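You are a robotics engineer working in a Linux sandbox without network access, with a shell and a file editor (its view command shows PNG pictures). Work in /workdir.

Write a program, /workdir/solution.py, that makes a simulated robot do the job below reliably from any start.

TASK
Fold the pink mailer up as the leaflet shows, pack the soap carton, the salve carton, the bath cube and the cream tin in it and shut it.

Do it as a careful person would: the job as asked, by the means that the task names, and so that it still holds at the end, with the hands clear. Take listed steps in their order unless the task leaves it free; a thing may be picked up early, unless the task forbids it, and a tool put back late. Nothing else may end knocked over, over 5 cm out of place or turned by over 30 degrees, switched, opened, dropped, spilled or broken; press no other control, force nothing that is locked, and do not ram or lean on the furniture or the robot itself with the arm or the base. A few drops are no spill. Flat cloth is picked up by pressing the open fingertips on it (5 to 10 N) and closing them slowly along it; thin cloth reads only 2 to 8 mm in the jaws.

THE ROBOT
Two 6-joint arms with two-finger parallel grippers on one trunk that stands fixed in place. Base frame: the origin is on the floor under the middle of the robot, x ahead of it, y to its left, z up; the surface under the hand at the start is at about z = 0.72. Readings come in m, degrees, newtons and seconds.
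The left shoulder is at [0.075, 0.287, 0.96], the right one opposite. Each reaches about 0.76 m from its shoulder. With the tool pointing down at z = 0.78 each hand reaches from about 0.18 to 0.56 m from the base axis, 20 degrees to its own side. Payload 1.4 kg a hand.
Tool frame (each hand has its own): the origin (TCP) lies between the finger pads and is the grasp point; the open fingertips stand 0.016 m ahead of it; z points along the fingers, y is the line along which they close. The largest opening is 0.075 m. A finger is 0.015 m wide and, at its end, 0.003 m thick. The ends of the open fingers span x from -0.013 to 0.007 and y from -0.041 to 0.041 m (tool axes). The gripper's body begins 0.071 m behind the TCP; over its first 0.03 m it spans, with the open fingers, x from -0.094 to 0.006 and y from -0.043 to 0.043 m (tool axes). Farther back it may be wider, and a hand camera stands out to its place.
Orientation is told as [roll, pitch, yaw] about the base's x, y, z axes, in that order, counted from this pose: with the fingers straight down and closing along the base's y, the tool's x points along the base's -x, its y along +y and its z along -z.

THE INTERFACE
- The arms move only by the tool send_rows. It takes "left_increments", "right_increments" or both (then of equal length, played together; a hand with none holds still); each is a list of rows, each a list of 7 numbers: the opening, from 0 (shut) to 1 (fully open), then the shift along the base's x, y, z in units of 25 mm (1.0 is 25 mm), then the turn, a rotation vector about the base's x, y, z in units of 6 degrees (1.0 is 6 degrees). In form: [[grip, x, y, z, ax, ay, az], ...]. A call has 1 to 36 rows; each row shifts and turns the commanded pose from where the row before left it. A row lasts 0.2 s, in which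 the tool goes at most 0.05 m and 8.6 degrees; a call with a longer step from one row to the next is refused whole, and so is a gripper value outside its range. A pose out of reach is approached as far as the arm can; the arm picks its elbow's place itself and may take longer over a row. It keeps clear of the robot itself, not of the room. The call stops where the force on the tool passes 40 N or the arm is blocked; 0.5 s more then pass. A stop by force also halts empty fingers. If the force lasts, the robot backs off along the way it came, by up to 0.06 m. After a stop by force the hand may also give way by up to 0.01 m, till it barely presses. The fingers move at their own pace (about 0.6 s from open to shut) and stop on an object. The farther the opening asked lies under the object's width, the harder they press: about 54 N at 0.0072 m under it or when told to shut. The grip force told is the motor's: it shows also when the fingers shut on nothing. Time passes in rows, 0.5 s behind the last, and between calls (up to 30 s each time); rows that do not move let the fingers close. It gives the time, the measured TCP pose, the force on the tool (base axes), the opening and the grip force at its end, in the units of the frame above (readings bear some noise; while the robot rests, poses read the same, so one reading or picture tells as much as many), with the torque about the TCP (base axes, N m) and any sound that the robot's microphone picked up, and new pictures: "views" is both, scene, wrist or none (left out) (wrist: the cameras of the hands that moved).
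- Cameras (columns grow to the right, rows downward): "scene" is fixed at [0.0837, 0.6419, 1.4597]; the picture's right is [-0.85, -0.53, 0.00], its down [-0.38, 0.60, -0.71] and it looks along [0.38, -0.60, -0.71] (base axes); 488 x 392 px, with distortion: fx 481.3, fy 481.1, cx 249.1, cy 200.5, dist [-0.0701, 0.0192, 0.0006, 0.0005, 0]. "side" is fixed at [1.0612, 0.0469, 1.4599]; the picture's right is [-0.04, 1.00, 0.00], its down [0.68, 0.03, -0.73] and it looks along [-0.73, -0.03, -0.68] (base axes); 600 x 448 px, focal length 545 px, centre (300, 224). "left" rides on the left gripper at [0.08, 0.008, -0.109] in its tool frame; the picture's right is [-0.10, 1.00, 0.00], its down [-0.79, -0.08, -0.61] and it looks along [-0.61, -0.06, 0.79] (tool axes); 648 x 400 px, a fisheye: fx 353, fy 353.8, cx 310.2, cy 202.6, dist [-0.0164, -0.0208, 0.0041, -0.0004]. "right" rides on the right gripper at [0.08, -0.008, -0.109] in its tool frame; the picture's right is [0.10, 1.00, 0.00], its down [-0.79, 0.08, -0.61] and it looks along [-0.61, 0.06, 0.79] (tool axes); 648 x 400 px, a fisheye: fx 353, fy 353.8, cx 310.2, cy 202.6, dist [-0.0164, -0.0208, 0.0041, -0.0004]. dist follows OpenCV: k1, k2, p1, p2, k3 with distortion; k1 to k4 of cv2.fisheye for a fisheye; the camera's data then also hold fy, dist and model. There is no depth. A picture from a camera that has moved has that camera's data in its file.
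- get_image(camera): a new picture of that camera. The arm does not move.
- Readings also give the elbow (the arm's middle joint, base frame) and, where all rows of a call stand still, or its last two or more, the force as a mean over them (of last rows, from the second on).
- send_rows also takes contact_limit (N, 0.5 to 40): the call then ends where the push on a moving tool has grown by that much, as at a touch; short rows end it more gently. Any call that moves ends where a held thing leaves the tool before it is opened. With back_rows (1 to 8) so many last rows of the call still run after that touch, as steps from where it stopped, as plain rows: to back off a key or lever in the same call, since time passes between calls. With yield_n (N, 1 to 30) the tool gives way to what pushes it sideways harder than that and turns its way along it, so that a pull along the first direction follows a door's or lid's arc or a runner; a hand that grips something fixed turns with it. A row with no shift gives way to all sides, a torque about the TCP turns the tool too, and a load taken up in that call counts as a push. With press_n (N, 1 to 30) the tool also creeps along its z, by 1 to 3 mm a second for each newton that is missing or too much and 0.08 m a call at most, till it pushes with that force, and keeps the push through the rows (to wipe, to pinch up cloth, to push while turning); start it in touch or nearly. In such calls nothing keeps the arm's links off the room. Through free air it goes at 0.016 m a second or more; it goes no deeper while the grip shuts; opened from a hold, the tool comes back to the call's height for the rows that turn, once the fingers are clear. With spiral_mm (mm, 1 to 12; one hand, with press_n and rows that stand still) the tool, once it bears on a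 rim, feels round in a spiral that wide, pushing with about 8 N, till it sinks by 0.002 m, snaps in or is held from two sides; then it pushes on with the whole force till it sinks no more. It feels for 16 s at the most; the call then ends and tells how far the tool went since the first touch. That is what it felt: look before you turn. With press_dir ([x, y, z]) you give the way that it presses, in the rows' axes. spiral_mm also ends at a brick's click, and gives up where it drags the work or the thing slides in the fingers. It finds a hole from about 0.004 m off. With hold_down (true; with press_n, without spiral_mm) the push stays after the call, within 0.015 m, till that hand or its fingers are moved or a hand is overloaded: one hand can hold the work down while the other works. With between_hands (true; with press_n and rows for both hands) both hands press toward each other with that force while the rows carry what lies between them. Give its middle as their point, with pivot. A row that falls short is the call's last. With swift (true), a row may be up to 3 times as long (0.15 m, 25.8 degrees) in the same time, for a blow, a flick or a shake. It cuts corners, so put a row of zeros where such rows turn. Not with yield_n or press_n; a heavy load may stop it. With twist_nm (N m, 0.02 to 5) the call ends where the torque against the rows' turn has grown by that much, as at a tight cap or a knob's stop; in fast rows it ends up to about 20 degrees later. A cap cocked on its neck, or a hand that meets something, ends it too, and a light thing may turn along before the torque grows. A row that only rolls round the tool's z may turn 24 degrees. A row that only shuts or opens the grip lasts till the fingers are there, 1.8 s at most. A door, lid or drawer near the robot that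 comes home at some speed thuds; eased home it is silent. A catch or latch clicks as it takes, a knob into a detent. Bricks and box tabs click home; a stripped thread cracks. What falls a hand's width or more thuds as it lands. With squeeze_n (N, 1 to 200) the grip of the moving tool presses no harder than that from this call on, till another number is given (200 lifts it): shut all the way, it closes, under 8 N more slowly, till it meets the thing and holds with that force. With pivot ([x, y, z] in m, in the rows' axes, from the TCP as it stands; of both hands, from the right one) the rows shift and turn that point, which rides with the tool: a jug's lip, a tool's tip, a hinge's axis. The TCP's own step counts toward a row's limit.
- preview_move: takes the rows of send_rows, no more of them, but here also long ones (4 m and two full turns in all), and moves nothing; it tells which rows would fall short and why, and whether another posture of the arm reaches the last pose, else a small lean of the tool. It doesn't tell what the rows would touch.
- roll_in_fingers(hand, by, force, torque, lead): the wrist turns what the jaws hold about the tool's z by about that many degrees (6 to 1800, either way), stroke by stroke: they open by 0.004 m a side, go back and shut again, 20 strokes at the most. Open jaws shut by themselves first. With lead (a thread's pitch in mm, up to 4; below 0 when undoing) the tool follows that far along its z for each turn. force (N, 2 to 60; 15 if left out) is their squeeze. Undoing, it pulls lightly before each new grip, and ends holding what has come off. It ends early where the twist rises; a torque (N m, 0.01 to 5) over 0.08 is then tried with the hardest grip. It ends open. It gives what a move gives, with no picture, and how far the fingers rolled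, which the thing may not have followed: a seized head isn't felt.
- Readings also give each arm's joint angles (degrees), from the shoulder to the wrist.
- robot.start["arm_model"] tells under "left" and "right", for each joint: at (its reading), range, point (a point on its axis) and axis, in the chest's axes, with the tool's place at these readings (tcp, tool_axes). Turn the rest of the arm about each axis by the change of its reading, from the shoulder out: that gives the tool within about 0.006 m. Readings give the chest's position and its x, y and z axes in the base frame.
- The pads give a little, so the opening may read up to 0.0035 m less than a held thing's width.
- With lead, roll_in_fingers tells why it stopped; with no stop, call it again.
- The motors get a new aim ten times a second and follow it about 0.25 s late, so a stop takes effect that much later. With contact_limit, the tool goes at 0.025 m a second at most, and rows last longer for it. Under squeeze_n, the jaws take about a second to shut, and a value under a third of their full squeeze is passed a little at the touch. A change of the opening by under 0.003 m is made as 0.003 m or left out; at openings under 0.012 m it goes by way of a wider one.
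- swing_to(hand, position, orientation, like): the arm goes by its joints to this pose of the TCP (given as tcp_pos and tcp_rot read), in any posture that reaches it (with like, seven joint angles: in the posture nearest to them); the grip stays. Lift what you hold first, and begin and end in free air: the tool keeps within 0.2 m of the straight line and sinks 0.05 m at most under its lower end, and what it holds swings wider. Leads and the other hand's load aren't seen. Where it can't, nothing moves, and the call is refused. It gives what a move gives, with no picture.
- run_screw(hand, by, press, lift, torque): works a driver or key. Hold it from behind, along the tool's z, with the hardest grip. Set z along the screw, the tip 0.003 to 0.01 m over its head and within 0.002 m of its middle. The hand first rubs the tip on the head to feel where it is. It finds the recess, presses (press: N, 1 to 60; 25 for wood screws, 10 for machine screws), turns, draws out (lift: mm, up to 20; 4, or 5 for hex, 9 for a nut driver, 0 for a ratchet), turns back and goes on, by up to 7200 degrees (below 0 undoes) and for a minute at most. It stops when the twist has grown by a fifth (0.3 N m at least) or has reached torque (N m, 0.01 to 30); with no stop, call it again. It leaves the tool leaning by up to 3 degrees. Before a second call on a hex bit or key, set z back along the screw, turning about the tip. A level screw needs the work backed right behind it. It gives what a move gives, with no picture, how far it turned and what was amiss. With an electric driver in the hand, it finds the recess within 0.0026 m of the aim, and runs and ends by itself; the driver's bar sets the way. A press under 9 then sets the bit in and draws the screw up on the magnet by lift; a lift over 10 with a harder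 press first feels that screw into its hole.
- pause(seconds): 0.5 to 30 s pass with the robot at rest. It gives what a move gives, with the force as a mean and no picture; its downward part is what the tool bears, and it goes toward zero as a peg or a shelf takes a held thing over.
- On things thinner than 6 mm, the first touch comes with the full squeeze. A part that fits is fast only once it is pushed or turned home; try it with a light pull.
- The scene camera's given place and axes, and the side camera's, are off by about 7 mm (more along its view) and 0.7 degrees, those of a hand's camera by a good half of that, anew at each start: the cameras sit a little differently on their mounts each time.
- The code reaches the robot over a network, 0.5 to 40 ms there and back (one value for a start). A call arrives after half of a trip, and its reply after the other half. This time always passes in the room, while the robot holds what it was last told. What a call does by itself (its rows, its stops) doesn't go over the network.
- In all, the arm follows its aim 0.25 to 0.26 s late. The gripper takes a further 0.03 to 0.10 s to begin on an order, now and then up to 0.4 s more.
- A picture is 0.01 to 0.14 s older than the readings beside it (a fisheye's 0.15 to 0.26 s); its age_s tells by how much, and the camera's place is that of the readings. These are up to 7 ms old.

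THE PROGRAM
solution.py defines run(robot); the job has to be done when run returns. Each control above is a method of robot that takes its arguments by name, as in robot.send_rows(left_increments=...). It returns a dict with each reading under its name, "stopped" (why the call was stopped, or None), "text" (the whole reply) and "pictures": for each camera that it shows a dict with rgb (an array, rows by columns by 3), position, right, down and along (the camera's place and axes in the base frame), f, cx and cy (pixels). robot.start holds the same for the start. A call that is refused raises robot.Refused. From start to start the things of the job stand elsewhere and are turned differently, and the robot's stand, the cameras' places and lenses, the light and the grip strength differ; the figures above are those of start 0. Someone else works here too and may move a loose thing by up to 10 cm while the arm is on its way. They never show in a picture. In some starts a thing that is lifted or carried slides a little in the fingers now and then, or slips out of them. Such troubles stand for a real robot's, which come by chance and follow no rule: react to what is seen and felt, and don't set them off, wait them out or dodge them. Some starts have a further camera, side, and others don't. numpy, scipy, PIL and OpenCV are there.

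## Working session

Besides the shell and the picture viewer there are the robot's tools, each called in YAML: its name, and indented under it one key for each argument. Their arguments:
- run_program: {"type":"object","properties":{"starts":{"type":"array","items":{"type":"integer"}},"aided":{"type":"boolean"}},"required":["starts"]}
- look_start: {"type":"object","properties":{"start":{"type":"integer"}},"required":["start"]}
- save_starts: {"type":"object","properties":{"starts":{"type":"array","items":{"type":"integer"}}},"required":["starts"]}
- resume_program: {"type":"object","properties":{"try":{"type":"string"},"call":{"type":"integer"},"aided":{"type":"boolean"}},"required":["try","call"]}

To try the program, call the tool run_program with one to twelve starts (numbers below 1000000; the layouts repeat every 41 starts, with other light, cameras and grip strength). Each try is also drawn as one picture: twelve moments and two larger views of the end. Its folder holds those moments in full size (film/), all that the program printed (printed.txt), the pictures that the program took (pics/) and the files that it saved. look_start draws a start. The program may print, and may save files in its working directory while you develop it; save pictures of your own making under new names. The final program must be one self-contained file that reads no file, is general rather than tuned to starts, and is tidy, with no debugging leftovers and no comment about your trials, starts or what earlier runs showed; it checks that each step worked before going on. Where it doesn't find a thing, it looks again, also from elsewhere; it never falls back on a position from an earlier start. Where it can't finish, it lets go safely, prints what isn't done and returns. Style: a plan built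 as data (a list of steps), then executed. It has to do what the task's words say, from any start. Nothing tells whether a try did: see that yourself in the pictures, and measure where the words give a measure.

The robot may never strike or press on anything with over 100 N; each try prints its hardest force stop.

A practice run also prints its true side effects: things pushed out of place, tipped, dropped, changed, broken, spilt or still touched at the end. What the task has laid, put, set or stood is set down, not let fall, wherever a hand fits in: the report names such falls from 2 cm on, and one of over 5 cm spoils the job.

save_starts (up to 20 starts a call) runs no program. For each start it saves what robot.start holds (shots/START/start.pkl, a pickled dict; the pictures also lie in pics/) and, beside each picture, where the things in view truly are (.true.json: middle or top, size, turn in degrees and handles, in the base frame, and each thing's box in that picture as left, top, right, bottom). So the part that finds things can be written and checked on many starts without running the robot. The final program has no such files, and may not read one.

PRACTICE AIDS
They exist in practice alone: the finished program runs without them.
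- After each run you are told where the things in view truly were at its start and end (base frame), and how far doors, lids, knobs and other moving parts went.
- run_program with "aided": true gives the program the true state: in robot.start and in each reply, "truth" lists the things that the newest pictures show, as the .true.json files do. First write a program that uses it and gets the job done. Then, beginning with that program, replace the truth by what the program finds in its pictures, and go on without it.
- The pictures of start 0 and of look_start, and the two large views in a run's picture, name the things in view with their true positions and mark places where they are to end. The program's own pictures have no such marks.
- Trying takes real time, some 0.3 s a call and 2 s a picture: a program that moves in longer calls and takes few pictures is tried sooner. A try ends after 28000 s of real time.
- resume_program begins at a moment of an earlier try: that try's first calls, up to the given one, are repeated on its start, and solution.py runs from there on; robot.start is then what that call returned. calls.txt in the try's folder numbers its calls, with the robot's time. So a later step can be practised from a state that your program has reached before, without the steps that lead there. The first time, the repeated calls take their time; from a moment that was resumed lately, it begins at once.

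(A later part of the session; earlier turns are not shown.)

View /tmp/m.png

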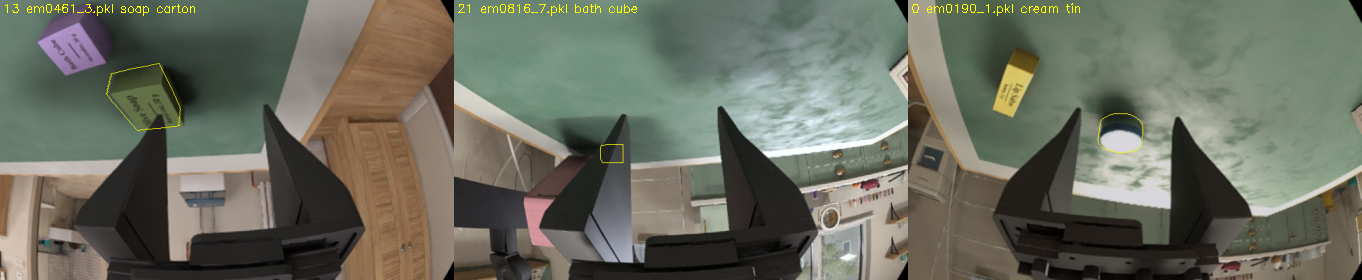

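```bash
cd /workdir/dev; wc -l *.py; cat plan.py
```

```text
    34 an.py
   293 body.py
    17 build.py
    38 cal0.py
    24 cal1.py
    42 calib.py
    31 cam.py
    57 dry.py
    68 fit0.py
   465 folds.py
   113 geo.py
   184 harness.py
   362 job.py
    67 kin.py
   396 lab.py
    11 ls.py
    52 maps.py
   107 model.py
    16 mont.py
    68 off.py
    17 parts.py
   372 plan.py
   108 rig.py
   263 sight.py
   140 things.py
    23 vt.py
  3368 total
from folds import *

# ---------------------------------------------------------------- the goods
# For each: its place in the mailer, how far before its middle it is taken and the hand's lean.

Packing = collections.namedtuple('Packing', 'x y ahead lean')
PACKING = {
    'soap carton': Packing(-43, 4, 4, 28),
    'salve carton': Packing(-1, 4, 4, 28),
    'bath cube': Packing(39, 23, 5, 37),
    'cream tin': Packing(42, -20, -2, 22),
}


def grasp(name):
    """The hand's pose in the frame of an item that lies as it will in the mailer."""
    return at((0, -PACKING[name].ahead, 8.5), tilted(0, 0, -PACKING[name].lean))


def in_tray(job, item):
    return np.all(np.abs(carry(inverse(job.mailer.pose), item.pose[:3, 3])[:2]) < (95, 54))


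def best_grasp(job, hand, item):
    """The slack and the pose of the best way for this hand to take the item."""
    things, options = cKDTree(job.obstacles(but=item.name)), []
    for angle in range(90, 450, item.form.period):
        pose = item.pose @ on_table(0, 0, angle, CARD * in_tray(job, item)) @ grasp(item.name)
        slack = min(hand.margin(pose), hand.margin(moved(pose, z=45)), 30)
        if slack > 0:
            shape = hand.shape(pose, item.form.width + 16)
            slack = min(slack, trunk_gap(shape) / 1.5, 3 * (things.query(shape[:, :3])[0] - shape[:, 3]).min())
        options.append((slack, pose))
    return max(options, key=lambda option: option[0])


def pick_up(job, hand, name):
    """Goes over the item, looks again where it is and takes it."""
    for _ in range(4):
        before = job.items[name]
        width, over = before.form.width, 75 if in_tray(job, before) else 25 + before.form.thickness
        job.travel(hand, moved(best_grasp(job, hand, before)[1], z=over), width + 16, wait=1)
        views = job.views([hand])
        found = (job.find_item(name, views if over == 75 else views[:1], near(before.pose[:3, 3], 20))
                 or job.find_item(name, views, near(before.pose[:3, 3], 140)))
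        if not found:
            job.seek_items([name])
            continue
        job.items[name] = found
        slack, pose = best_grasp(job, hand, found)
        if found.form is before.form and offset(hand.goal, moved(pose, z=over), 30) < 14:
            job.require(slack > 1, f'the {name} cannot be taken where it lies')
            job.move({hand: [moved(pose, z=over - 12), moved(pose, z=found.form.thickness)]}, speed=8, wait=1)
            hand.take_up_lag()
            job.move({hand: [pose]}, speed=7, wait=1)
            job.move({hand: [(moved(pose, z=-0.2), 0)]}, wait=5, squeeze_n=9)
            job.require(abs(hand.width - width + 1) < 4.5, f'the {name} is not in the fingers')
            return
    raise Trouble(f'the {name} is not where it was seen')


def way_is_clear(job, name, begin, end):
    """Whether the item passes the others on the straight way between two places."""
    line = np.linspace(begin[:2], end[:2], 20)
    return all(cdist(line, [item.pose[:2, 3]]).min() > item.form.radius + job.items[name].form.radius + 8
               for other, item in job.items.items() if other != name and not in_tray(job, item))


def carry_high(job, hand, name, pose):
    job.move({hand: [moved(hand.goal, z=max(0, 80 - hand.goal[2, 3]))]}, speed=10)
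    job.travel(hand, moved(pose, z=70), 0, speed=25, but=name, held=hand.width)


def carry_low(job, hand, name, pose):
    """Carries the item to over a pose on the table: just clear of the table, or of the items that are in the way."""
    begin = hand.goal
    height = 12 if way_is_clear(job, name, begin[:3, 3], pose[:3, 3]) else 36
    if all(hand.reaches(moved(blend(begin, pose, part), z=height), 0, 2) for part in np.linspace(0, 1, 25)[1:]):
        job.move({hand: [moved(begin, z=height), moved(pose, z=height)]}, speed=12)
    else:
        carry_high(job, hand, name, pose)


def put_down(job, hand, name, pose):
    job.move({hand: [(moved(pose, z=6), None, None), (pose, None, np.r_[-Z, 0, 0, 0])]}, speed=6, wait=1)
    job.require(hand.width > hand.empty_at, f'the {name} has slipped out')
    job.move({hand: [(moved(pose, z=0.2), job.items[name].form.width + 4, np.zeros(6))]}, wait=2, squeeze_n=200)
    job.move({hand: [(moved(pose, z=job.items[name].form.thickness + 5), None, None)]}, speed=10)


@contextlib.contextmanager
def holding(job, hand, name):
    """Takes the item. If what is done with it goes wrong, puts it back, or looks where it has fallen."""
    try:
        pick_up(job, hand, name)
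        source, hand.empty_at = hand.goal, job.items[name].form.width - 6
        yield
    except Trouble:
        if not hand.opening and hand.width > hand.empty_at > Hand.empty_at:
            carry_high(job, hand, name, source)
            put_down(job, hand, name, source)
        elif not hand.opening:
            job.fallen.add(name)
        hand.empty_at = Hand.empty_at
        job.let_go(hand.name)
        job.seek_items([other for other in GOODS if other not in job.packed])
        raise
    finally:
        hand.empty_at = Hand.empty_at


def in_the_way(job, points):
    spots = cKDTree(points)
    return [name for name, item in job.items.items()
            if spots.query(item.pose[:2, 3])[0] < item.form.radius + 12 and not in_tray(job, item)]


def set_aside(job, name, points):
    """Moves an item to the nearest spot where it will not be in the way."""
    hand = job.body.left if job.items[name].pose[1, 3] > job.mailer.pose[1, 3] else job.body.right
    item, taken = job.items[name], cKDTree(np.r_[points, job.keep_free])
    here, radius = item.pose[:2, 3], item.form.radius
    others = np.array([other.pose[:2, 3] for other in job.items.values() if other is not item])
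    spots = GROUND[::3, ::3][job.on_mat(radius)[::3, ::3]]
    spots = spots[(taken.query(spots)[0] > radius + 22) & (cdist(spots, others).min(1) > 90)]
    spots = sorted(spots, key=lambda spot: np.linalg.norm(spot - here) + 60 * (not way_is_clear(job, name, here, spot)))
    goals = (item.changed(on_table(*spot, yaw_of(item.pose) + by)) for spot in spots[:300] for by in (0, 30, -30))
    held = inverse(item.pose) @ best_grasp(job, hand, item)[1]
    goal = next((goal for goal in goals if hand.margin(goal.pose @ held) > 10 and best_grasp(job, hand, goal)[0] > 10), None)
    job.require(goal, f'there is no room to set the {name} aside')
    with holding(job, hand, name):
        end = goal.pose @ inverse(job.items[name].pose) @ hand.goal
        carry_low(job, hand, name, end)
        put_down(job, hand, name, end)
    job.items[name] = goal
    job.move({hand: [moved(end, z=25 + goal.form.thickness)]})


def make_room(job, points):
    """Sets aside what lies among these points, beginning with what is easiest to take."""
    for name in sorted(in_the_way(job, points), key=lambda name: -max(
            best_grasp(job, hand, job.items[name])[0] for hand in job.body.hands.values())):
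        set_aside(job, name, points)


def lies_well(job, item):
    """Whether the item lies in the tray and leaves room for the wings and the tuck."""
    x, y, _ = carry(inverse(job.mailer.pose), item.points).T
    return np.abs(x).max() < 84 and -46 < y.min() and y.max() < 57


def pack(side, name):
    """Takes an item from the table, sets it down at its place in the mailer and looks whether it is there."""
    job, hand, packing = side.job, side.hand, PACKING[name]
    place = on_table(packing.x, packing.y, 0, CARD) @ grasp(name)
    above = moved(place, y=-12 * (packing.y > 0), z=70)
    beside = moved(above, x=hand.side * 175 - packing.x)
    if job.rehearsing:
        job.move({hand: [(job.mailer.pose @ pose, 44, None) for pose in (above, place)]})
        return
    job.stand_back(side.other.hand)
    inside = in_tray(job, job.items[name])
    if not inside or not lies_well(job, job.items[name]) and best_grasp(job, hand, job.items[name])[0] > 3:
        with holding(job, hand, name):
            if inside:
                job.move({hand: [moved(hand.goal, z=70)]}, speed=8)
            else:
                carry_low(job, hand, name, job.mailer.pose @ moved(beside, z=-70 - CARD))
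                job.move({hand: [job.mailer.pose @ beside]}, speed=12, wait=1)
                job.look([hand])
            job.move({hand: [job.mailer.pose @ pose for pose in (above, moved(place, z=52), moved(place, z=30))]},
                     speed=10, wait=1)
            hand.take_up_lag()
            put_down(job, hand, name, job.mailer.pose @ place)
        job.items[name] = job.items[name].changed(job.mailer.pose @ on_table(packing.x, packing.y, 90))
        job.move({hand: [job.mailer.pose @ above]}, speed=12)
    views = [job.view_tray(hand, carry(inverse(job.mailer.pose), job.items[name].pose[:3, 3])[0]), *job.views([])]
    if agreement(job.items[name], views)[0] < 250:
        job.seek_items([name])
        job.require(in_tray(job, job.items[name]), f'the {name} is not in the mailer')
    job.packed.add(name)


# ---------------------------------------------------------------- placing the mailer


def handles(side, poses):
    """Poses, best first, in which the hand can lead the mailer through these poses of its own."""
    job, hand = side.job, side.hand
    if side.angle('outer') > 70:
        return [at((95, -12, 39), tilted(0, 0, -28))]
    spots = [(65, 0), (65, 30)]
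    spots += [(135, 0), (135, -25), (135, 25)] if side.angle('outer') < 8 else []
    spots += [(65, 150), (110, 170)] if side.angle('back') < 8 else []
    card, options = cKDTree(job.mailer.points), []
    balls = hand_shape(0, hand.side)
    far = np.linalg.norm(balls[:, :3], axis=1)
    for (x, y), yaw, out, back in itertools.product(spots, (-90, -60, -30, 0, 30, 60, 90), (0, 18), (0, -15, -30)):
        local = at((x, y, 3), tilted(yaw, out, back))
        along = [pose @ inverse(job.mailer.pose) @ side.world(local) for pose in poses]
        slack = min(20, *map(hand.margin, along), *(pose[0, 3] - job.near + 32 for pose in along))
        if slack > 3:
            clear = (card.query(carry(along[0], balls[:, :3]))[0] - 1.5 - balls[:, 3]) / np.clip(far / 80, 0.25, 1)
            slack = min(slack, clear[far > 14].min(), *(trunk_gap(hand.shape(pose, 0)) - 10 for pose in along))
        if slack > 3:
            options.append((slack + x / 15 - abs(y) / 50, local))
    return [local for _, local in sorted(options, key=lambda option: -option[0])]


def lead(job, goal):
    """Moves the hands that bear on the mailer as if they took it along to the goal, with the pull that this needs."""
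    paths, begin = {}, job.mailer.pose
    for hand in job.body.hands.values():
        way = [blend(begin, goal, part) @ inverse(begin) @ hand.goal for part in np.linspace(0, 1, 7)]
        pulls = [np.r_[(b - a)[:2, 3] * 2.6 / max(0.7, np.linalg.norm((b - a)[:2, 3])), -7, 0, 0, 0] for a, b in zip(way, way[1:])]
        paths[hand] = [(None, None, pulls[0])] + [(pose, None, pull) for pose, pull in zip(way[1:], pulls)]
    job.move(paths, speed=9, wait=1)
    job.mailer = job.mailer.changed(blend(begin, goal, 0.9))


def drag(job, stance):
    """Leads the mailer with both hands to the stance, or as far toward it as they can."""
    sides, begin = [Side(job, name) for name in HANDS], job.mailer.pose

    def apart(pair):
        return all(gap(*(side.hand.shape(pose @ inverse(begin) @ side.world(local), 0)
                         for side, local in zip(sides, pair))) > 20 for pose in poses)

    for share in (1, 0.6, 0.3):
        goal = blend(begin, stance, share)
        poses = [blend(begin, goal, part) for part in (0, 0.55, 1.1)]
        pair = next(filter(apart, itertools.product(*(handles(side, poses)[:12] for side in sides))), None)
        if pair:
            break
    job.require(pair, 'the mailer cannot be moved to where it is needed')
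    for side, local in zip(sides, pair):
        if side.angle('outer') > 70:
            clasp(side)
        else:
            side.approach(moved(local, z=28), 0, confirm=side is sides[1])
    down = np.r_[-7 * Z, 0, 0, 0]
    job.move({side.hand: [side.world(local), (None, None, down)] for side, local in zip(sides, pair)}, speed=9)
    with contextlib.suppress(Trouble):
        for _ in range(4):
            lead(job, goal)
            job.look([side.hand for side in sides])
            if offset(job.mailer.pose, goal) < 5:
                break
    job.move({side.hand: [(moved(side.hand.goal, *(side.hand.pose - side.hand.goal)[:2, 3]), None, down)] for side in sides})
    for side in sides:
        (unclasp if side.angle('outer') > 70 else lift_off)(side)


def swept(mailer, stance):
    flat = carry(inverse(mailer.pose), mailer.points[mailer.points[:, 2] < 40])
    return np.concatenate([carry(blend(mailer.pose, stance, part), thinned(flat))[:, :2] for part in np.linspace(0, 1, 9)])


def rehearse(job, steps):
    rehearsal = Rehearsal(job)
    for step in steps:
        step.action(Side(rehearsal, step.side), *step.arguments)
    return rehearsal


def choose_stance(job, rehearsal):
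    """The worth and the pose of the best place for the mailer: easy to reach, near, and with few items in the way."""
    best, here = (-99, None), job.mailer.pose
    for spread in ((120, 140, 48), (20, 24, 6), (8, 8, 2)):
        middle = best[1] or (390, 0, -90)
        for place in itertools.product(*(np.linspace(m - s, m + s, 9 if best[1] is None else 5) for m, s in zip(middle, spread))):
            cost = np.linalg.norm(place[:2] - here[:2, 3]) / 120 + abs(wrap(place[2] - yaw_of(here))) / 30
            worth = min(12, rehearsal.slack(on_table(*place), max(-12, best[0] + cost))) - cost
            if worth > best[0]:
                best = max(best, (worth - 0.8 * len(in_the_way(job, rehearsal.footprint(on_table(*place)))), place))
    return best[0], on_table(*best[1])


def take_stance(job, rehearsal, stance, wanted):
    """Moves the mailer to the stance unless what was rehearsed can be done where it is, and clears the room for that."""
    wanted = min(wanted, rehearsal.slack(stance) - 2)
    for less in (0, 1, 2, 3):
        if rehearsal.slack(job.mailer.pose) >= max(1.5, wanted - less):
            break
        make_room(job, swept(job.mailer, stance))
        drag(job, stance)
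        job.survey()
    job.require(rehearsal.slack(job.mailer.pose) > 1, 'the mailer does not lie where the hands can work on it')
    make_room(job, rehearsal.footprint(job.mailer.pose))


# ---------------------------------------------------------------- the plan

Step = collections.namedtuple('Step', 'title side action arguments bends')
Stage = collections.namedtuple('Stage', 'stance steps')
ATTEMPTS = 4


def stage_options(job):
    """The stages of the job in their order, each as the ways to do it; a way is a list of steps."""
    def wall(name):
        return [[Step(f'raise the {name} wall', side, raise_wall, (name,),
                      {name: (52, 110), f'{side} {name} ear': (-60, 130), f'{side} wing': (-90, 180)})] for side in HANDS]

    def hand_for(name):
        return 'left' if job.items[name].pose[1, 3] > job.mailer.pose[1, 3] else 'right'

    tray = [Step(f'fold the {side} ears in', side, fold_ears, (),
                 {f'{side} back ear': (40, 180), f'{side} front ear': (40, 180)}) for side in HANDS]
    tray += [Step(f'lift the end of the {side} side', side, start_side_wall, (), {f'{side} inner': (6, 60)}) for side in HANDS]
    tray += [Step(f'fold the {side} side wall', side, fold_side, (),
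                  {f'{side} outer': (78, 110)}) for side in HANDS[::-1]]
    goods = [Step(f'pack the {name}', hand_for(name), pack, (name,), {}) for name in GOODS]
    lid = [Step('shut the lid', 'right', shut_lid, (), {'lid': (84, 100)})]
    return [wall('back'), wall('front'), [tray + goods + lid]]


def make_plan(job):
    """Chooses for each stage the way to do it and the mailer's place."""
    plan, state = [], Rehearsal(job)
    for ways in stage_options(job):
        rehearsals = [rehearse(state, steps) for steps in ways]
        (_, stance), steps, rehearsal = max(zip((choose_stance(state, each) for each in rehearsals), ways, rehearsals),
                                            key=lambda option: option[0][0])
        job.keep_free = np.r_[job.keep_free, swept(state.mailer, stance), rehearsal.footprint(stance)]
        state.mailer = rehearsal.mailer.changed(stance)
        plan.append(Stage(stance, steps))
    return plan


def carry_out(job, stage, step):
    """Does a step and looks whether it worked, again and again if need be."""
    for _ in range(ATTEMPTS):
        try:
            first = step is stage.steps[0]
            take_stance(job, rehearse(job, stage.steps if first else [step]), stage.stance, 7 if first else 3)
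            step.action(Side(job, step.side), *step.arguments)
            job.survey({crease: high for crease, (_, high) in step.bends.items()})
            for crease, (low, high) in step.bends.items():
                job.require(low <= job.mailer.angles[crease] <= high,
                            f'the {crease} is at {job.mailer.angles[crease]:.0f} degrees')
            return
        except (Trouble, job.robot.Refused) as trouble:
            print(f'{step.title}: {trouble}')
            job.let_go(step.side)
            with contextlib.suppress(Trouble):
                job.survey({crease: high for crease, (_, high) in step.bends.items()})
    raise Trouble(f'could not {step.title}')


def prepare(job):
    """Finds the things and makes the plan, as a list of (stage, step)."""
    for _ in range(ATTEMPTS):
        try:
            job.get_bearings()
            return [(stage, step) for stage in make_plan(job) for step in stage.steps]
        except (Trouble, job.robot.Refused) as trouble:
            print(f'look round: {trouble}')
            job.let_go()
    raise Trouble('could not find the mailer and the goods')


def run(robot):
    job, left = Job(robot), None
    try:
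        left = prepare(job)
        while left:
            carry_out(job, *left[0])
            left.pop(0)
    except Trouble as trouble:
        job.let_go()
        print(f'Stopped: {trouble}. Not done: {", ".join(step.title for _, step in left) if left else "anything"}.')
```

```bash
cd /workdir/dev; cat folds.py
```

```text
from job import *

# ---------------------------------------------------------------- folding the tray


def finger(opening):
    """The end of one finger, in the hand's frame; with a negative opening, of the other."""
    return 0, opening / 2, 0


def push(force, rotation, tip):
    """Force and torque about the hand's middle for a push with one of its points."""
    return np.r_[force, np.cross(rotation @ np.asarray(tip, float), force) / 1000]


def panel(name, angles):
    return BLANK.poses(angles)[name]


def hold_down(side, x, y, rotation, force):
    side.approach(at((x, y, 28), rotation), 0)
    side.go(at((x, y, 3), rotation), load(0, 0, -force), speed=8)


def lift_off(side, x=0, z=30):
    side.go(load(), moved(side.here, x=x, z=z))


def prise_up(side, edge, y, span, roll):
    """Lifts a flat flap: one finger pins the card behind its crease while the other grips its edge and rolls it up."""
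    anchor, level = (edge - span, y, CARD), math.degrees(CARD / span)

    def stand(lean, pin, toe):
        rotation = tilted(0, lean)
        return (at(anchor, rotation, finger(span)), None,
                push(-pin * Z, rotation, finger(span)) + push(-toe * Z, rotation, finger(-span)))

    start = stand(level, 0, 0)[0]
    side.approach(moved(start, z=30), min(OPEN, span + 13), confirm=True)
    side.go(moved(start, z=8), start, stand(level, 4, 4), speed=6, wait=1)
    side.go(jaws(span), wait=3)
    side.go(stand(level, 22, 5), wait=1)
    side.go(jaws(span - 8), wait=4, squeeze_n=10)
    side.go(stand(level, 22, 2.5), stand(level, 22, 0),
            *(stand(-angle, 22, -min(2, angle / 2.5)) for angle in (0, 2, 5, *np.linspace(9, roll, 4))), wait=2)
    top, _, pin = stand(-roll, 17.6, 0)
    side.go((None, min(OPEN, span + 14), pin), (moved(top, x=4), None, ()),
            at(np.add(anchor, (4, 0, 45)), tilted(), finger(span)), squeeze_n=200)


# For each wall: the hand's slant on the ear, how far along it and at what angle it is taken, where and how the other
# hand holds the blank meanwhile, and the crank's way as (wall's angle, ear's angle, upward push).
CRANKS = {
    'back': (28, 32, 66, (60, 0, tilted(0, 25, 0), 10),
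             ((15, 55, 1), (30, 48, 1), (60, 28, 0), (90, 0, -1), (110, -15, -3), (125, -24, -4), (140, -30, -5))),
    'front': (43, 24, 60, (55, -15, tilted(90, 25, -10), 8),
              ((30, 42, 0), (60, 30, 0), (75, 15, 0), (90, -8, -1), (105, -25, -3), (120, -30, -4), (142, -36, -5))),
}


def raise_wall(side, wall):
    """Takes the wall by its ear and cranks it well past upright, so that it stands when it springs back."""
    slant, along, taken, holder, way = CRANKS[wall]
    s, ear, rest, fork = (1 if wall == 'back' else -1), wall + ' ear', side.angle(wall), 36

    def on_ear(bend, fold, slant=slant, along=along, height=41, opening=0, lag=0):
        rotation = turn(-Y * lag) @ turn(Z * s * slant) @ tilted(0, 90)
        return panel('right ' + ear, {wall: bend, 'right ' + ear: fold}) @ at(
            (95 + along, s * (54 + height), 0 if opening else CARD / 2), rotation, finger(-opening))

    def under(x, y, z):
        return panel(wall, {wall: rest}) @ at((x, s * y, z), turn(Z * s * 10) @ tilted(0, 52), finger(-fork))

    if side.angle(ear) < 10 and rest < 8:
        prise_up(side, 145, s * 76, 64, 29)
        side.expect({ear: 15})
    side.approach(under(160, 88, 14), fork, confirm=True)
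    hold_down(side.other, *holder)
    side.go(under(150, 87, 5.5), under(135, 85, 5.5), speed=6)
    side.go(*(on_ear(rest, fold, slant * share, 38, 36, fork, lag) for fold, lag, share in
              ((30, 15, 0.45), (45, 10, 0.7), (taken, 4, 1))), on_ear(rest, taken, opening=fork), speed=6)
    side.go(*((on_ear(rest, taken, opening=fork * share), fork * share) for share in (0.75, 0.5, 0.25, 0)), wait=3)
    side.expect({ear: taken})
    side.job.require(side.hand.width > 1.2, f'the {ear} is not in the fingers')
    lift_off(side.other, x=10, z=20)
    side.job.stand_back(side.other.hand)
    way = [(on_ear(bend, fold), None, (0, 0, force)) for bend, fold, force in way if bend > rest + 10]
    side.go(*way, speed=6)
    side.job.pause(6)
    side.go(*way[-2:-4:-1], (way[-4][0], None, ()), speed=8)
    side.go(jaws(24), jaws(24), drawn_back(side.here, 50), speed=10)
    side.expect({wall: 70, ear: -3})


# The way of the shut fingers behind each ear: its angle; how far along it, up it and off it they are; their lean.
SWEEPS = {
    'back': ((0, 66, 28, 20, 0, 55, -5), (0, 35, 28, 20, 0, 55, -5), (25, 33, 26, 13, 0, 50, -20),
             (50, 35, 22, 6, 0, 45, -27), (90, 41, 17, 4, 0, 32, -38), (125, 42, 16, 5, 0, 25, -42),
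             (160, 42, 16, 5, 0, 10, -45)),
    'front': ((0, 66, 26, 22, -45, 32, -20), (0, 34, 26, 22, -45, 32, -20), (45, 38, 22, 6, -30, 36, -25),
              (90, 42, 16, 4, -10, 38, -20), (125, 42, 16, 6, 0, 35, -15), (160, 42, 16, 7, 0, 28, -6)),
}


def fold_ears(side):
    """Sweeps both ears of one side far in, so that they spring back to a right angle."""
    hold_down(side.other, 140, 0, tilted(60, 20, -10), 14)
    for wall, sweep in SWEEPS.items():
        s, ear, way = (1 if wall == 'back' else -1), wall + ' ear', []
        if wall == 'front' or side.angle(ear) < 40:
            for fold, along, height, off, *lean in sweep:
                pose = panel('right ' + ear, {wall: side.angle(wall), 'right ' + ear: fold})
                way.append((at(carry(pose, (95 + along, s * (54 + height), -off)), tilted(*lean)), 0,
                            pose[:3, 2] * 0.8 * (fold > 30)))
            side.approach(way[0][0], 0, confirm=wall == 'back')
            side.go(*way[1:], speed=8, wait=1)
            side.go((way[-2][0], 0, ()), way[-3][0], moved(way[-3][0], x=25), moved(way[-3][0], x=50, z=25), speed=12)
            side.expect({ear: 82})
    lift_off(side.other)


def start_side_wall(side):
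    prise_up(side, 222.3, -26, 58.5, 35)
    side.expect({'top': 2, 'inner': 14})


def on_inner(outer, top, inner, along, y=0, off=0):
    """The inner wall's pose for these angles, and a point on its outer face."""
    pose = panel('right inner', {'right outer': outer, 'right top': top, 'right inner': inner})
    return pose, carry(pose, (163 + along, y, -off))


def clasp(side, confirm=False):
    """Takes hold of a finished side wall."""
    rotation = tilted(0, 0, -28)
    side.approach(at((95, -32, 80), rotation), 30, confirm)
    side.go(at((95, -12, 40), rotation), (at((95, -12, 39), rotation), 0), wait=3, speed=10, squeeze_n=20)
    side.go(load(0, 0, -12))


def unclasp(side):
    side.go(load(), (moved(side.here, z=1), 30), moved(side.here, y=-22, z=43), squeeze_n=200, speed=12)


def stand_up_side(side):
    """Gets a finger under the side's end and swings the side upright; it springs back about half way."""
    fork = 36

    def under(point, out, back):
        return at(point, tilted(0, out, back), finger(-fork))

    def behind(outer, bend, out, back, along=44, off=0):
        return under(on_inner(outer, bend, bend, along, 0, off)[1], out, back)

    side.approach(under((235, 0, 14), 50, -8), fork, confirm=True)
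    if side.other.angle('outer') < 80:
        hold_down(side.other, 55, 0, tilted(20, 15, -24), 14)
    side.go(under((225, 0, 5), 50, -8), under((212, 0, 5), 50, -8), speed=6)
    side.go(behind(6, 10, 50, -8), behind(25, 11, 50, -10), behind(50, 10, 45, -15), behind(75, 10, 40, -20),
            behind(90, 14, 35, -25), speed=8)
    side.go(behind(70, 10, 35, -25), behind(40, 9, 45, -15), behind(40, 9, 45, -15, 75, 10), speed=10)
    side.expect({'outer': 42, 'top': 1, 'inner': 16})


def clamped(outer, top, force=0, along=4):
    """The waypoint with the fingers on both faces of the inner wall, their ends that far from the top crease."""
    pose = panel('right top', {'right outer': outer, 'right top': top})
    grip = at((156.3 + along, -34, CARD / 2), turn(Y * 90) @ tilted(0, 0, -30))
    return pose @ grip, None, turn(-Y * outer) @ Z * force


def crease_top(side):
    """Clamps the inner crease flat and bends the stiffer top crease alone, past a right angle."""
    rest, bend = side.angle('outer'), side.angle('top') + side.angle('inner') / 2
    side.approach(clamped(rest, bend, along=76)[0], 50)
    side.go(clamped(rest, bend, along=14), speed=10)
    side.go(clamped(rest, bend), speed=4, wait=1)
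    side.go(jaws(0), wait=5, squeeze_n=200)
    side.job.require(1.2 < side.hand.width < 4.5, 'the side is not in the fingers')
    side.go(clamped(40, 45, -2.5), clamped(18, 85, -4), clamped(4, 111, -4.5), speed=6)
    side.job.pause(4)
    side.go(clamped(20, 88, -1), clamped(48, 58, 1.5), speed=6)
    side.go((clamped(38, 60)[0], 30, ()), clamped(30, 62, along=76), speed=8)
    side.expect({'outer': 24, 'top': 55, 'inner': 12})


FLANK, SLOPE = (-22, 0, -18), tilted(-90, 44, 0)


def bear_on_ears(side):
    """Holds the mailer down with the flanks of the open fingers on this side's ears, as far from the root of either."""
    back, front = (56 * math.cos(math.radians(side.angle(wall))) for wall in ('back', 'front'))
    y = 1 + (back - front) / 2
    side.approach(at((99, y, 78), SLOPE, FLANK), 74, confirm=True)
    side.go(at((99, y, 60), SLOPE, FLANK), (None, None, push(-13 * Z, SLOPE, FLANK)), speed=6, wait=1)


def gather(side, opening, wait=1):
    """Leads the ears with the fingers that bear on them: the nearer these are, the farther in lean front and back wall."""
    side.go((at((97, 0, 46 + opening / 5), SLOPE, FLANK), opening), speed=1, wait=wait)
    side.expect({'front': 89, 'back': 90})


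def tuck_ears(side):
    """Pushes both ears in, so that they do not stand over the flat side."""
    rotation = tilted(-90, 35, 0)
    side.approach(at((135, 0, 38), rotation), 44)
    side.go(at((84, 0, 34), rotation), speed=8, wait=1)
    side.go(at((135, 0, 42), rotation), speed=14)
    side.expect({'front ear': 88, 'back ear': 88})


PALM = (6, 0, -80)


def raked(out):
    """A hand that leans far along a side wall, and by that much out over it."""
    return turn(Y * out) @ tilted(0, 0, -47)


def astride(x, z, out=0):
    """The hand's pose across a side wall."""
    return at((x, 26, z), raked(out))


def on_wall(outer, top, inner, along, out, force, off=0):
    """The waypoint with one fingertip on the inner wall and the other behind the outer wall, at these angles."""
    point, across = on_inner(outer, top, inner, along, 26, off)[1], turn(Y * out) @ X
    face = panel('right outer', {'right outer': outer})
    opening = min(44, (point - face[:3, 3]) @ face[:3, 2] / max(0.1, -across @ face[:3, 2]))
    return at(point, raked(out), finger(opening)), opening, force


def push_up_side(side):
    """Pushes the outer wall upright from behind; it springs back about half way."""
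    def behind(outer, off=3, along=47):
        return at(carry(panel('right outer', {'right outer': outer}), (98.3 + along, -10, -off)),
                  tilted(0, 60 - outer / 3, -20))

    rest = max(15, side.angle('outer'))
    side.approach(behind(rest, 7, 85), 0)
    side.go(behind(rest, 6), *((behind(outer), 0, turn(-Y * outer) @ Z * 2) for outer in (rest + 15, 70, 94)), speed=6, wait=3)
    side.go((behind(70), 0, ()), behind(40, 6), behind(40, 6, 85), speed=10)
    side.expect({'outer': 50})


def lean_in(side):
    """Brings the side nearly upright, so that it has passed the lid's wing."""
    rest, top, inner = map(side.angle, ('outer', 'top', 'inner'))
    side.approach(*on_wall(rest, top, inner, 18, 42, (), off=16)[:2])
    side.go(on_wall(rest + 2, top + 2, inner, 18, 42, ()), on_wall(76, top + 12, inner + 4, 22, 40, (-1.5, 0, -1)), speed=5)


def roll_in(side, gathering):
    """Leads the inner wall over the ears and down between the front and the back wall, which get more room if it sticks."""
    leaning, level = side.here, on_wall(89, 82, 25, 24, 30, (-1, 0, -3))
    for opening in (34, 39, 45):
        if gathering:
            gather(side.other, opening, wait=2)
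        side.go(level, speed=4, wait=1)
        if side.actual[2, 3] < level[0][2, 3] + 5.5:
            break
        side.go((leaning, None, (-1.5, 0, 0)), speed=4)
    side.go(on_wall(89, 90, 42, 30, 12, (-1.5, 0, -2.5)), speed=4)
    side.job.require(side.actual[2, 3] < 49, 'the inner wall does not go down')
    side.expect({'top': 60, 'inner': 35})


def squeeze(side):
    """Slides down on both faces of the double wall and squeezes it shut."""
    side.go((astride(83, 27, 2), 36, (-1.5, 0, -2)), (astride(84, 16, -4), 34), speed=4, wait=1)
    side.go((astride(90, 16, -4), 22, (-1.5, 0, -1)), (astride(95, 16, 5), 0, (-1, 0, 0)), wait=4, speed=2, squeeze_n=200)
    for _ in range(3):
        if side.hand.width > 11.5:
            side.go(*(astride(95, 16, out) for out in (10, -4, 10, 3)), wait=1, speed=3)
    side.job.require(6 < side.hand.width < 11.5, 'the side wall does not close')


def press_tabs(side, clicks, gathering):
    """Bears on the fold with the palm while one fingertip keeps the inner wall's tabs over their slots, till they click."""
    def bearing(z, down, outward, opening=13):
        rotation, tip = raked(-3), finger(opening)
        force = push((-1.7 - outward / 5, 0, -down), rotation, PALM) + push(outward * X, rotation, tip)
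        return at((face, 26, z), rotation, tip), opening, force

    for turn_, opening in enumerate((16, 12, 12)):
        if turn_:
            side.go(bearing(16, 4, 4), (astride(face + 4.5, 16), 0, ()), speed=4, wait=3)
        face = side.actual[0, 3] - 4.5
        side.go(bearing(16, 2, 6.5), wait=3, speed=4)
        side.go(bearing(12, 8, 7), bearing(11, 22, 7 + turn_), speed=2, wait=3)
        if gathering:
            gather(side.other, opening, wait=2)
        if side.job.body.clicks >= clicks + 2:
            break
    side.job.require(side.job.body.clicks > clicks, 'the tabs do not click')
    side.expect({'outer': 90, 'top': 90, 'inner': 90})
    side.go(bearing(11, 22, 2, 16), wait=2)
    side.go(bearing(11, 2, 1, 16), (astride(face + 4.5, 16), 26, ()), speed=3)
    side.go(moved(astride(face + 4.5, 80), y=-25), speed=10)


def fold_side(side):
    """Makes one double side wall, while the other hand keeps the tray square and in its place."""
    job, other, second = side.job, side.other, side.other.angle('outer') > 80
    if side.angle('outer') < 20 and side.angle('top') + side.angle('inner') < 8:
        start_side_wall(side)
    if side.angle('top') > 30:
        job.survey({side.crease('outer'): 90, side.crease('inner'): 110})
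    if second:
        clasp(other, confirm=True)
    if side.angle('top') < 30:
        if second:
            tuck_ears(side)
        stand_up_side(side)
        job.look([side.hand], {side.crease('outer'): 90})
        job.require(side.angle('outer') > 22, 'the side has not come up')
        crease_top(side)
        push_up_side(side)
        if not second:
            lift_off(other, z=70)
    elif side.angle('outer') < 44:
        push_up_side(side)
    clicks = job.body.clicks
    if not second:
        bear_on_ears(other)
    if side.angle('outer') > 75:
        side.approach(moved(astride(88, 80), y=-25), 36)
    else:
        lean_in(side)
        if not second:
            gather(other, 27)
        roll_in(side, not second)
    if not second:
        gather(other, 22)
    squeeze(side)
    press_tabs(side, clicks, not second)
    if second:
        unclasp(other)
    else:
        lift_off(other, x=10, z=35)


# ---------------------------------------------------------------- shutting the lid
# With the back wall upright, the lid's frame is the mailer's, turned about the lid's crease.


def lid_at(angle):
    return about((0, 54, 59.05), X * angle)


def on_wing(x, y, z=108, lid=0, out=72):
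    return lid_at(lid) @ at((x, y, z), tilted(90, out, 0))


def hold_lid(side):
    """Pinches the lid across its flat wing."""
    lid = side.angle('lid')
    side.approach(on_wing(155, 54, 112, lid, 68), 34, confirm=True)
    side.go(on_wing(66, 54, 94, lid, 68), speed=10)
    side.go((on_wing(65, 54, 94, lid, 68), 0), wait=4, squeeze_n=40)
    side.job.require(side.hand.width > 1.2, 'the lid is not in the fingers')


def fold_wing(side):
    """Sweeps the wing round with one finger and pinches it flat on the lid; the hand keeps holding both."""
    lid, opening = side.angle('lid'), 42
    swing = [(38, 18)] + [(39 * math.cos(a) + 4 * math.sin(a), 4 * math.cos(a) - 39 * math.sin(a))
                          for a in np.radians([15, 35, 60, 85, 105, 122])]
    way = [lid_at(lid) @ at((87 + x, 54 + y, 112), tilted(90, 72, 0), finger(opening)) for x, y in swing]
    side.approach(moved(way[0], x=22), opening)
    side.go(way[0])
    side.track(way[1:])
    side.go((on_wing(66, 51, lid=lid), 0, ()), speed=3, wait=4, squeeze_n=40)
    side.expect({'wing': 172})
    side.job.require(side.hand.width > 3.5, 'the wing is not folded')


def release_wing(side, lid):
    side.go((on_wing(72, 44, lid=lid), 28, ()), (on_wing(88, 42, lid=lid), 36), on_wing(130, 42, lid=lid),
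            speed=5, squeeze_n=200)
    side.expect({'wing': 100})


def on_tuck(lid, tuck, along, back, opening, force=0, off=0):
    """The waypoint with the front finger on the tuck, that far from its crease."""
    pose = panel('tuck', {'back': 90, 'lid': lid, 'tuck': tuck})
    return at(carry(pose, (25, 216.2 + along, -off)), tilted(90, 0, -back), finger(opening)), opening, pose[:3, 2] * force


def wedge(lid, back, push, across=0, tuck=120, along=29):
    """The waypoint with the tuck's crease between the fingers, which push toward the lid's crease and across that."""
    front, rear = math.radians(180 - tuck - lid + back), math.radians(lid - back)
    opening = along * math.cos(front) * (math.tan(rear) + math.tan(front)) + 3
    return *on_tuck(lid, tuck, along, back, opening)[:2], lid_at(lid + 8)[:3, :3] @ (0, -across, -push)


def on_lid(lid, back, off, opening=72):
    """Pose and opening with the rear finger on the lid, that far from its end."""
    return at(carry(lid_at(lid), (25, 55.35, 163.5 - off)), tilted(90, 0, -back), finger(-opening)), opening


def fold_tuck(side, lid):
    """Sweeps the tuck down onto the wings, harder where it does not yield, and keeps it there between the fingers."""
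    def behind(tuck, force, off=2, along=43):
        return on_tuck(lid + 2, tuck, along - tuck / 14, lid + 2 - tuck / 18, 44, force, off)

    reached, force = side.angle('tuck'), 3
    side.approach(behind(reached, 0, 18, 64)[0], 44)
    side.go(behind(reached, 0, 18), behind(reached, 1), speed=10)
    side.other.go(load(0, 2.5, -3))
    while reached < 96:
        side.go(behind(min(reached + 25, 112), force), speed=7)
        _, y, z = carry(inverse(lid_at(lid + 2)) @ side.actual, finger(44))
        before, reached = reached, math.degrees(math.atan2(54 - y, z - 163.5))
        force += 1.5 * (reached < before + 11)
        side.job.require(force < 13, 'the tuck does not fold')
    side.other.go(load())
    for force in (8, 10, 12):
        side.go(wedge(lid, lid - 4, force, 1.5), speed=4, wait=2)
        if side.actual[2, 3] < side.here[2, 3] + 1.5:
            break
    side.expect({'tuck': 116})


def fold_wings(side):
    """Folds both wings in; the other hand goes on holding the lid and its wing."""
    job, other, rest = side.job, side.other, side.angle('lid')
    hold_lid(other)
    fold_wing(side)
    grip = other.here
    other.go((grip, 34, ()), drawn_back(grip, 25), moved(drawn_back(grip, 25), x=70, z=15), speed=10, wait=1, squeeze_n=200)
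    job.look([other.hand])
    fold_wing(other)
    release_wing(side, rest)
    other.go(on_wing(66, 51, lid=max(17, rest)), speed=5, wait=1)
    side.expect({'lid': max(15, rest)})


def shut_lid(side):
    """Folds the wings and the tuck, leads the tuck in behind the front wall and presses the lid down."""
    job, other = side.job, side.other
    fold_wings(side)
    job.look([side.hand], {'lid': 60})
    rest, rotation = side.angle('lid'), tilted(0, 54, 5)
    fold_tuck(side, rest)
    side.go(wedge(rest, rest - 4, 5.5, 1))
    release_wing(other, rest)
    other.go(moved(other.here, x=50, z=20))
    other.approach(at((45, 78, 48), rotation), 0)
    other.go(at((-2, 70, 40), rotation), at((-4, 61, 40), rotation), speed=6)
    for lid, back in ((28, 17), (45, 25), (58, 30), (64, 33), (70, 36)):
        if lid == 45:
            other.go(load(0, -2, 0))
        if lid > rest:
            side.go(wedge(lid, back, 6.5, 1.5), speed=5)
    other.go(load())
    for pose, force in ((on_lid(72, 25, 26, 50), 3), (on_lid(76, 15, 24), 4), (on_lid(84, 12, 24), 5), (on_lid(90, 10, 24), 12)):
        side.go((*pose, (0, 0, -force)), speed=4, wait=1)
    job.pause(8)
    side.go(load(), on_lid(60, 10, 24)[0], speed=4)
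    side.go(moved(side.here, z=45), speed=12)
    other.go(at((10, 72, 42), rotation), at((45, 78, 48), rotation), speed=8)
    side.expect({'lid': 90, 'tuck': 88})
    job.look([side.hand], {'lid': 100})
```

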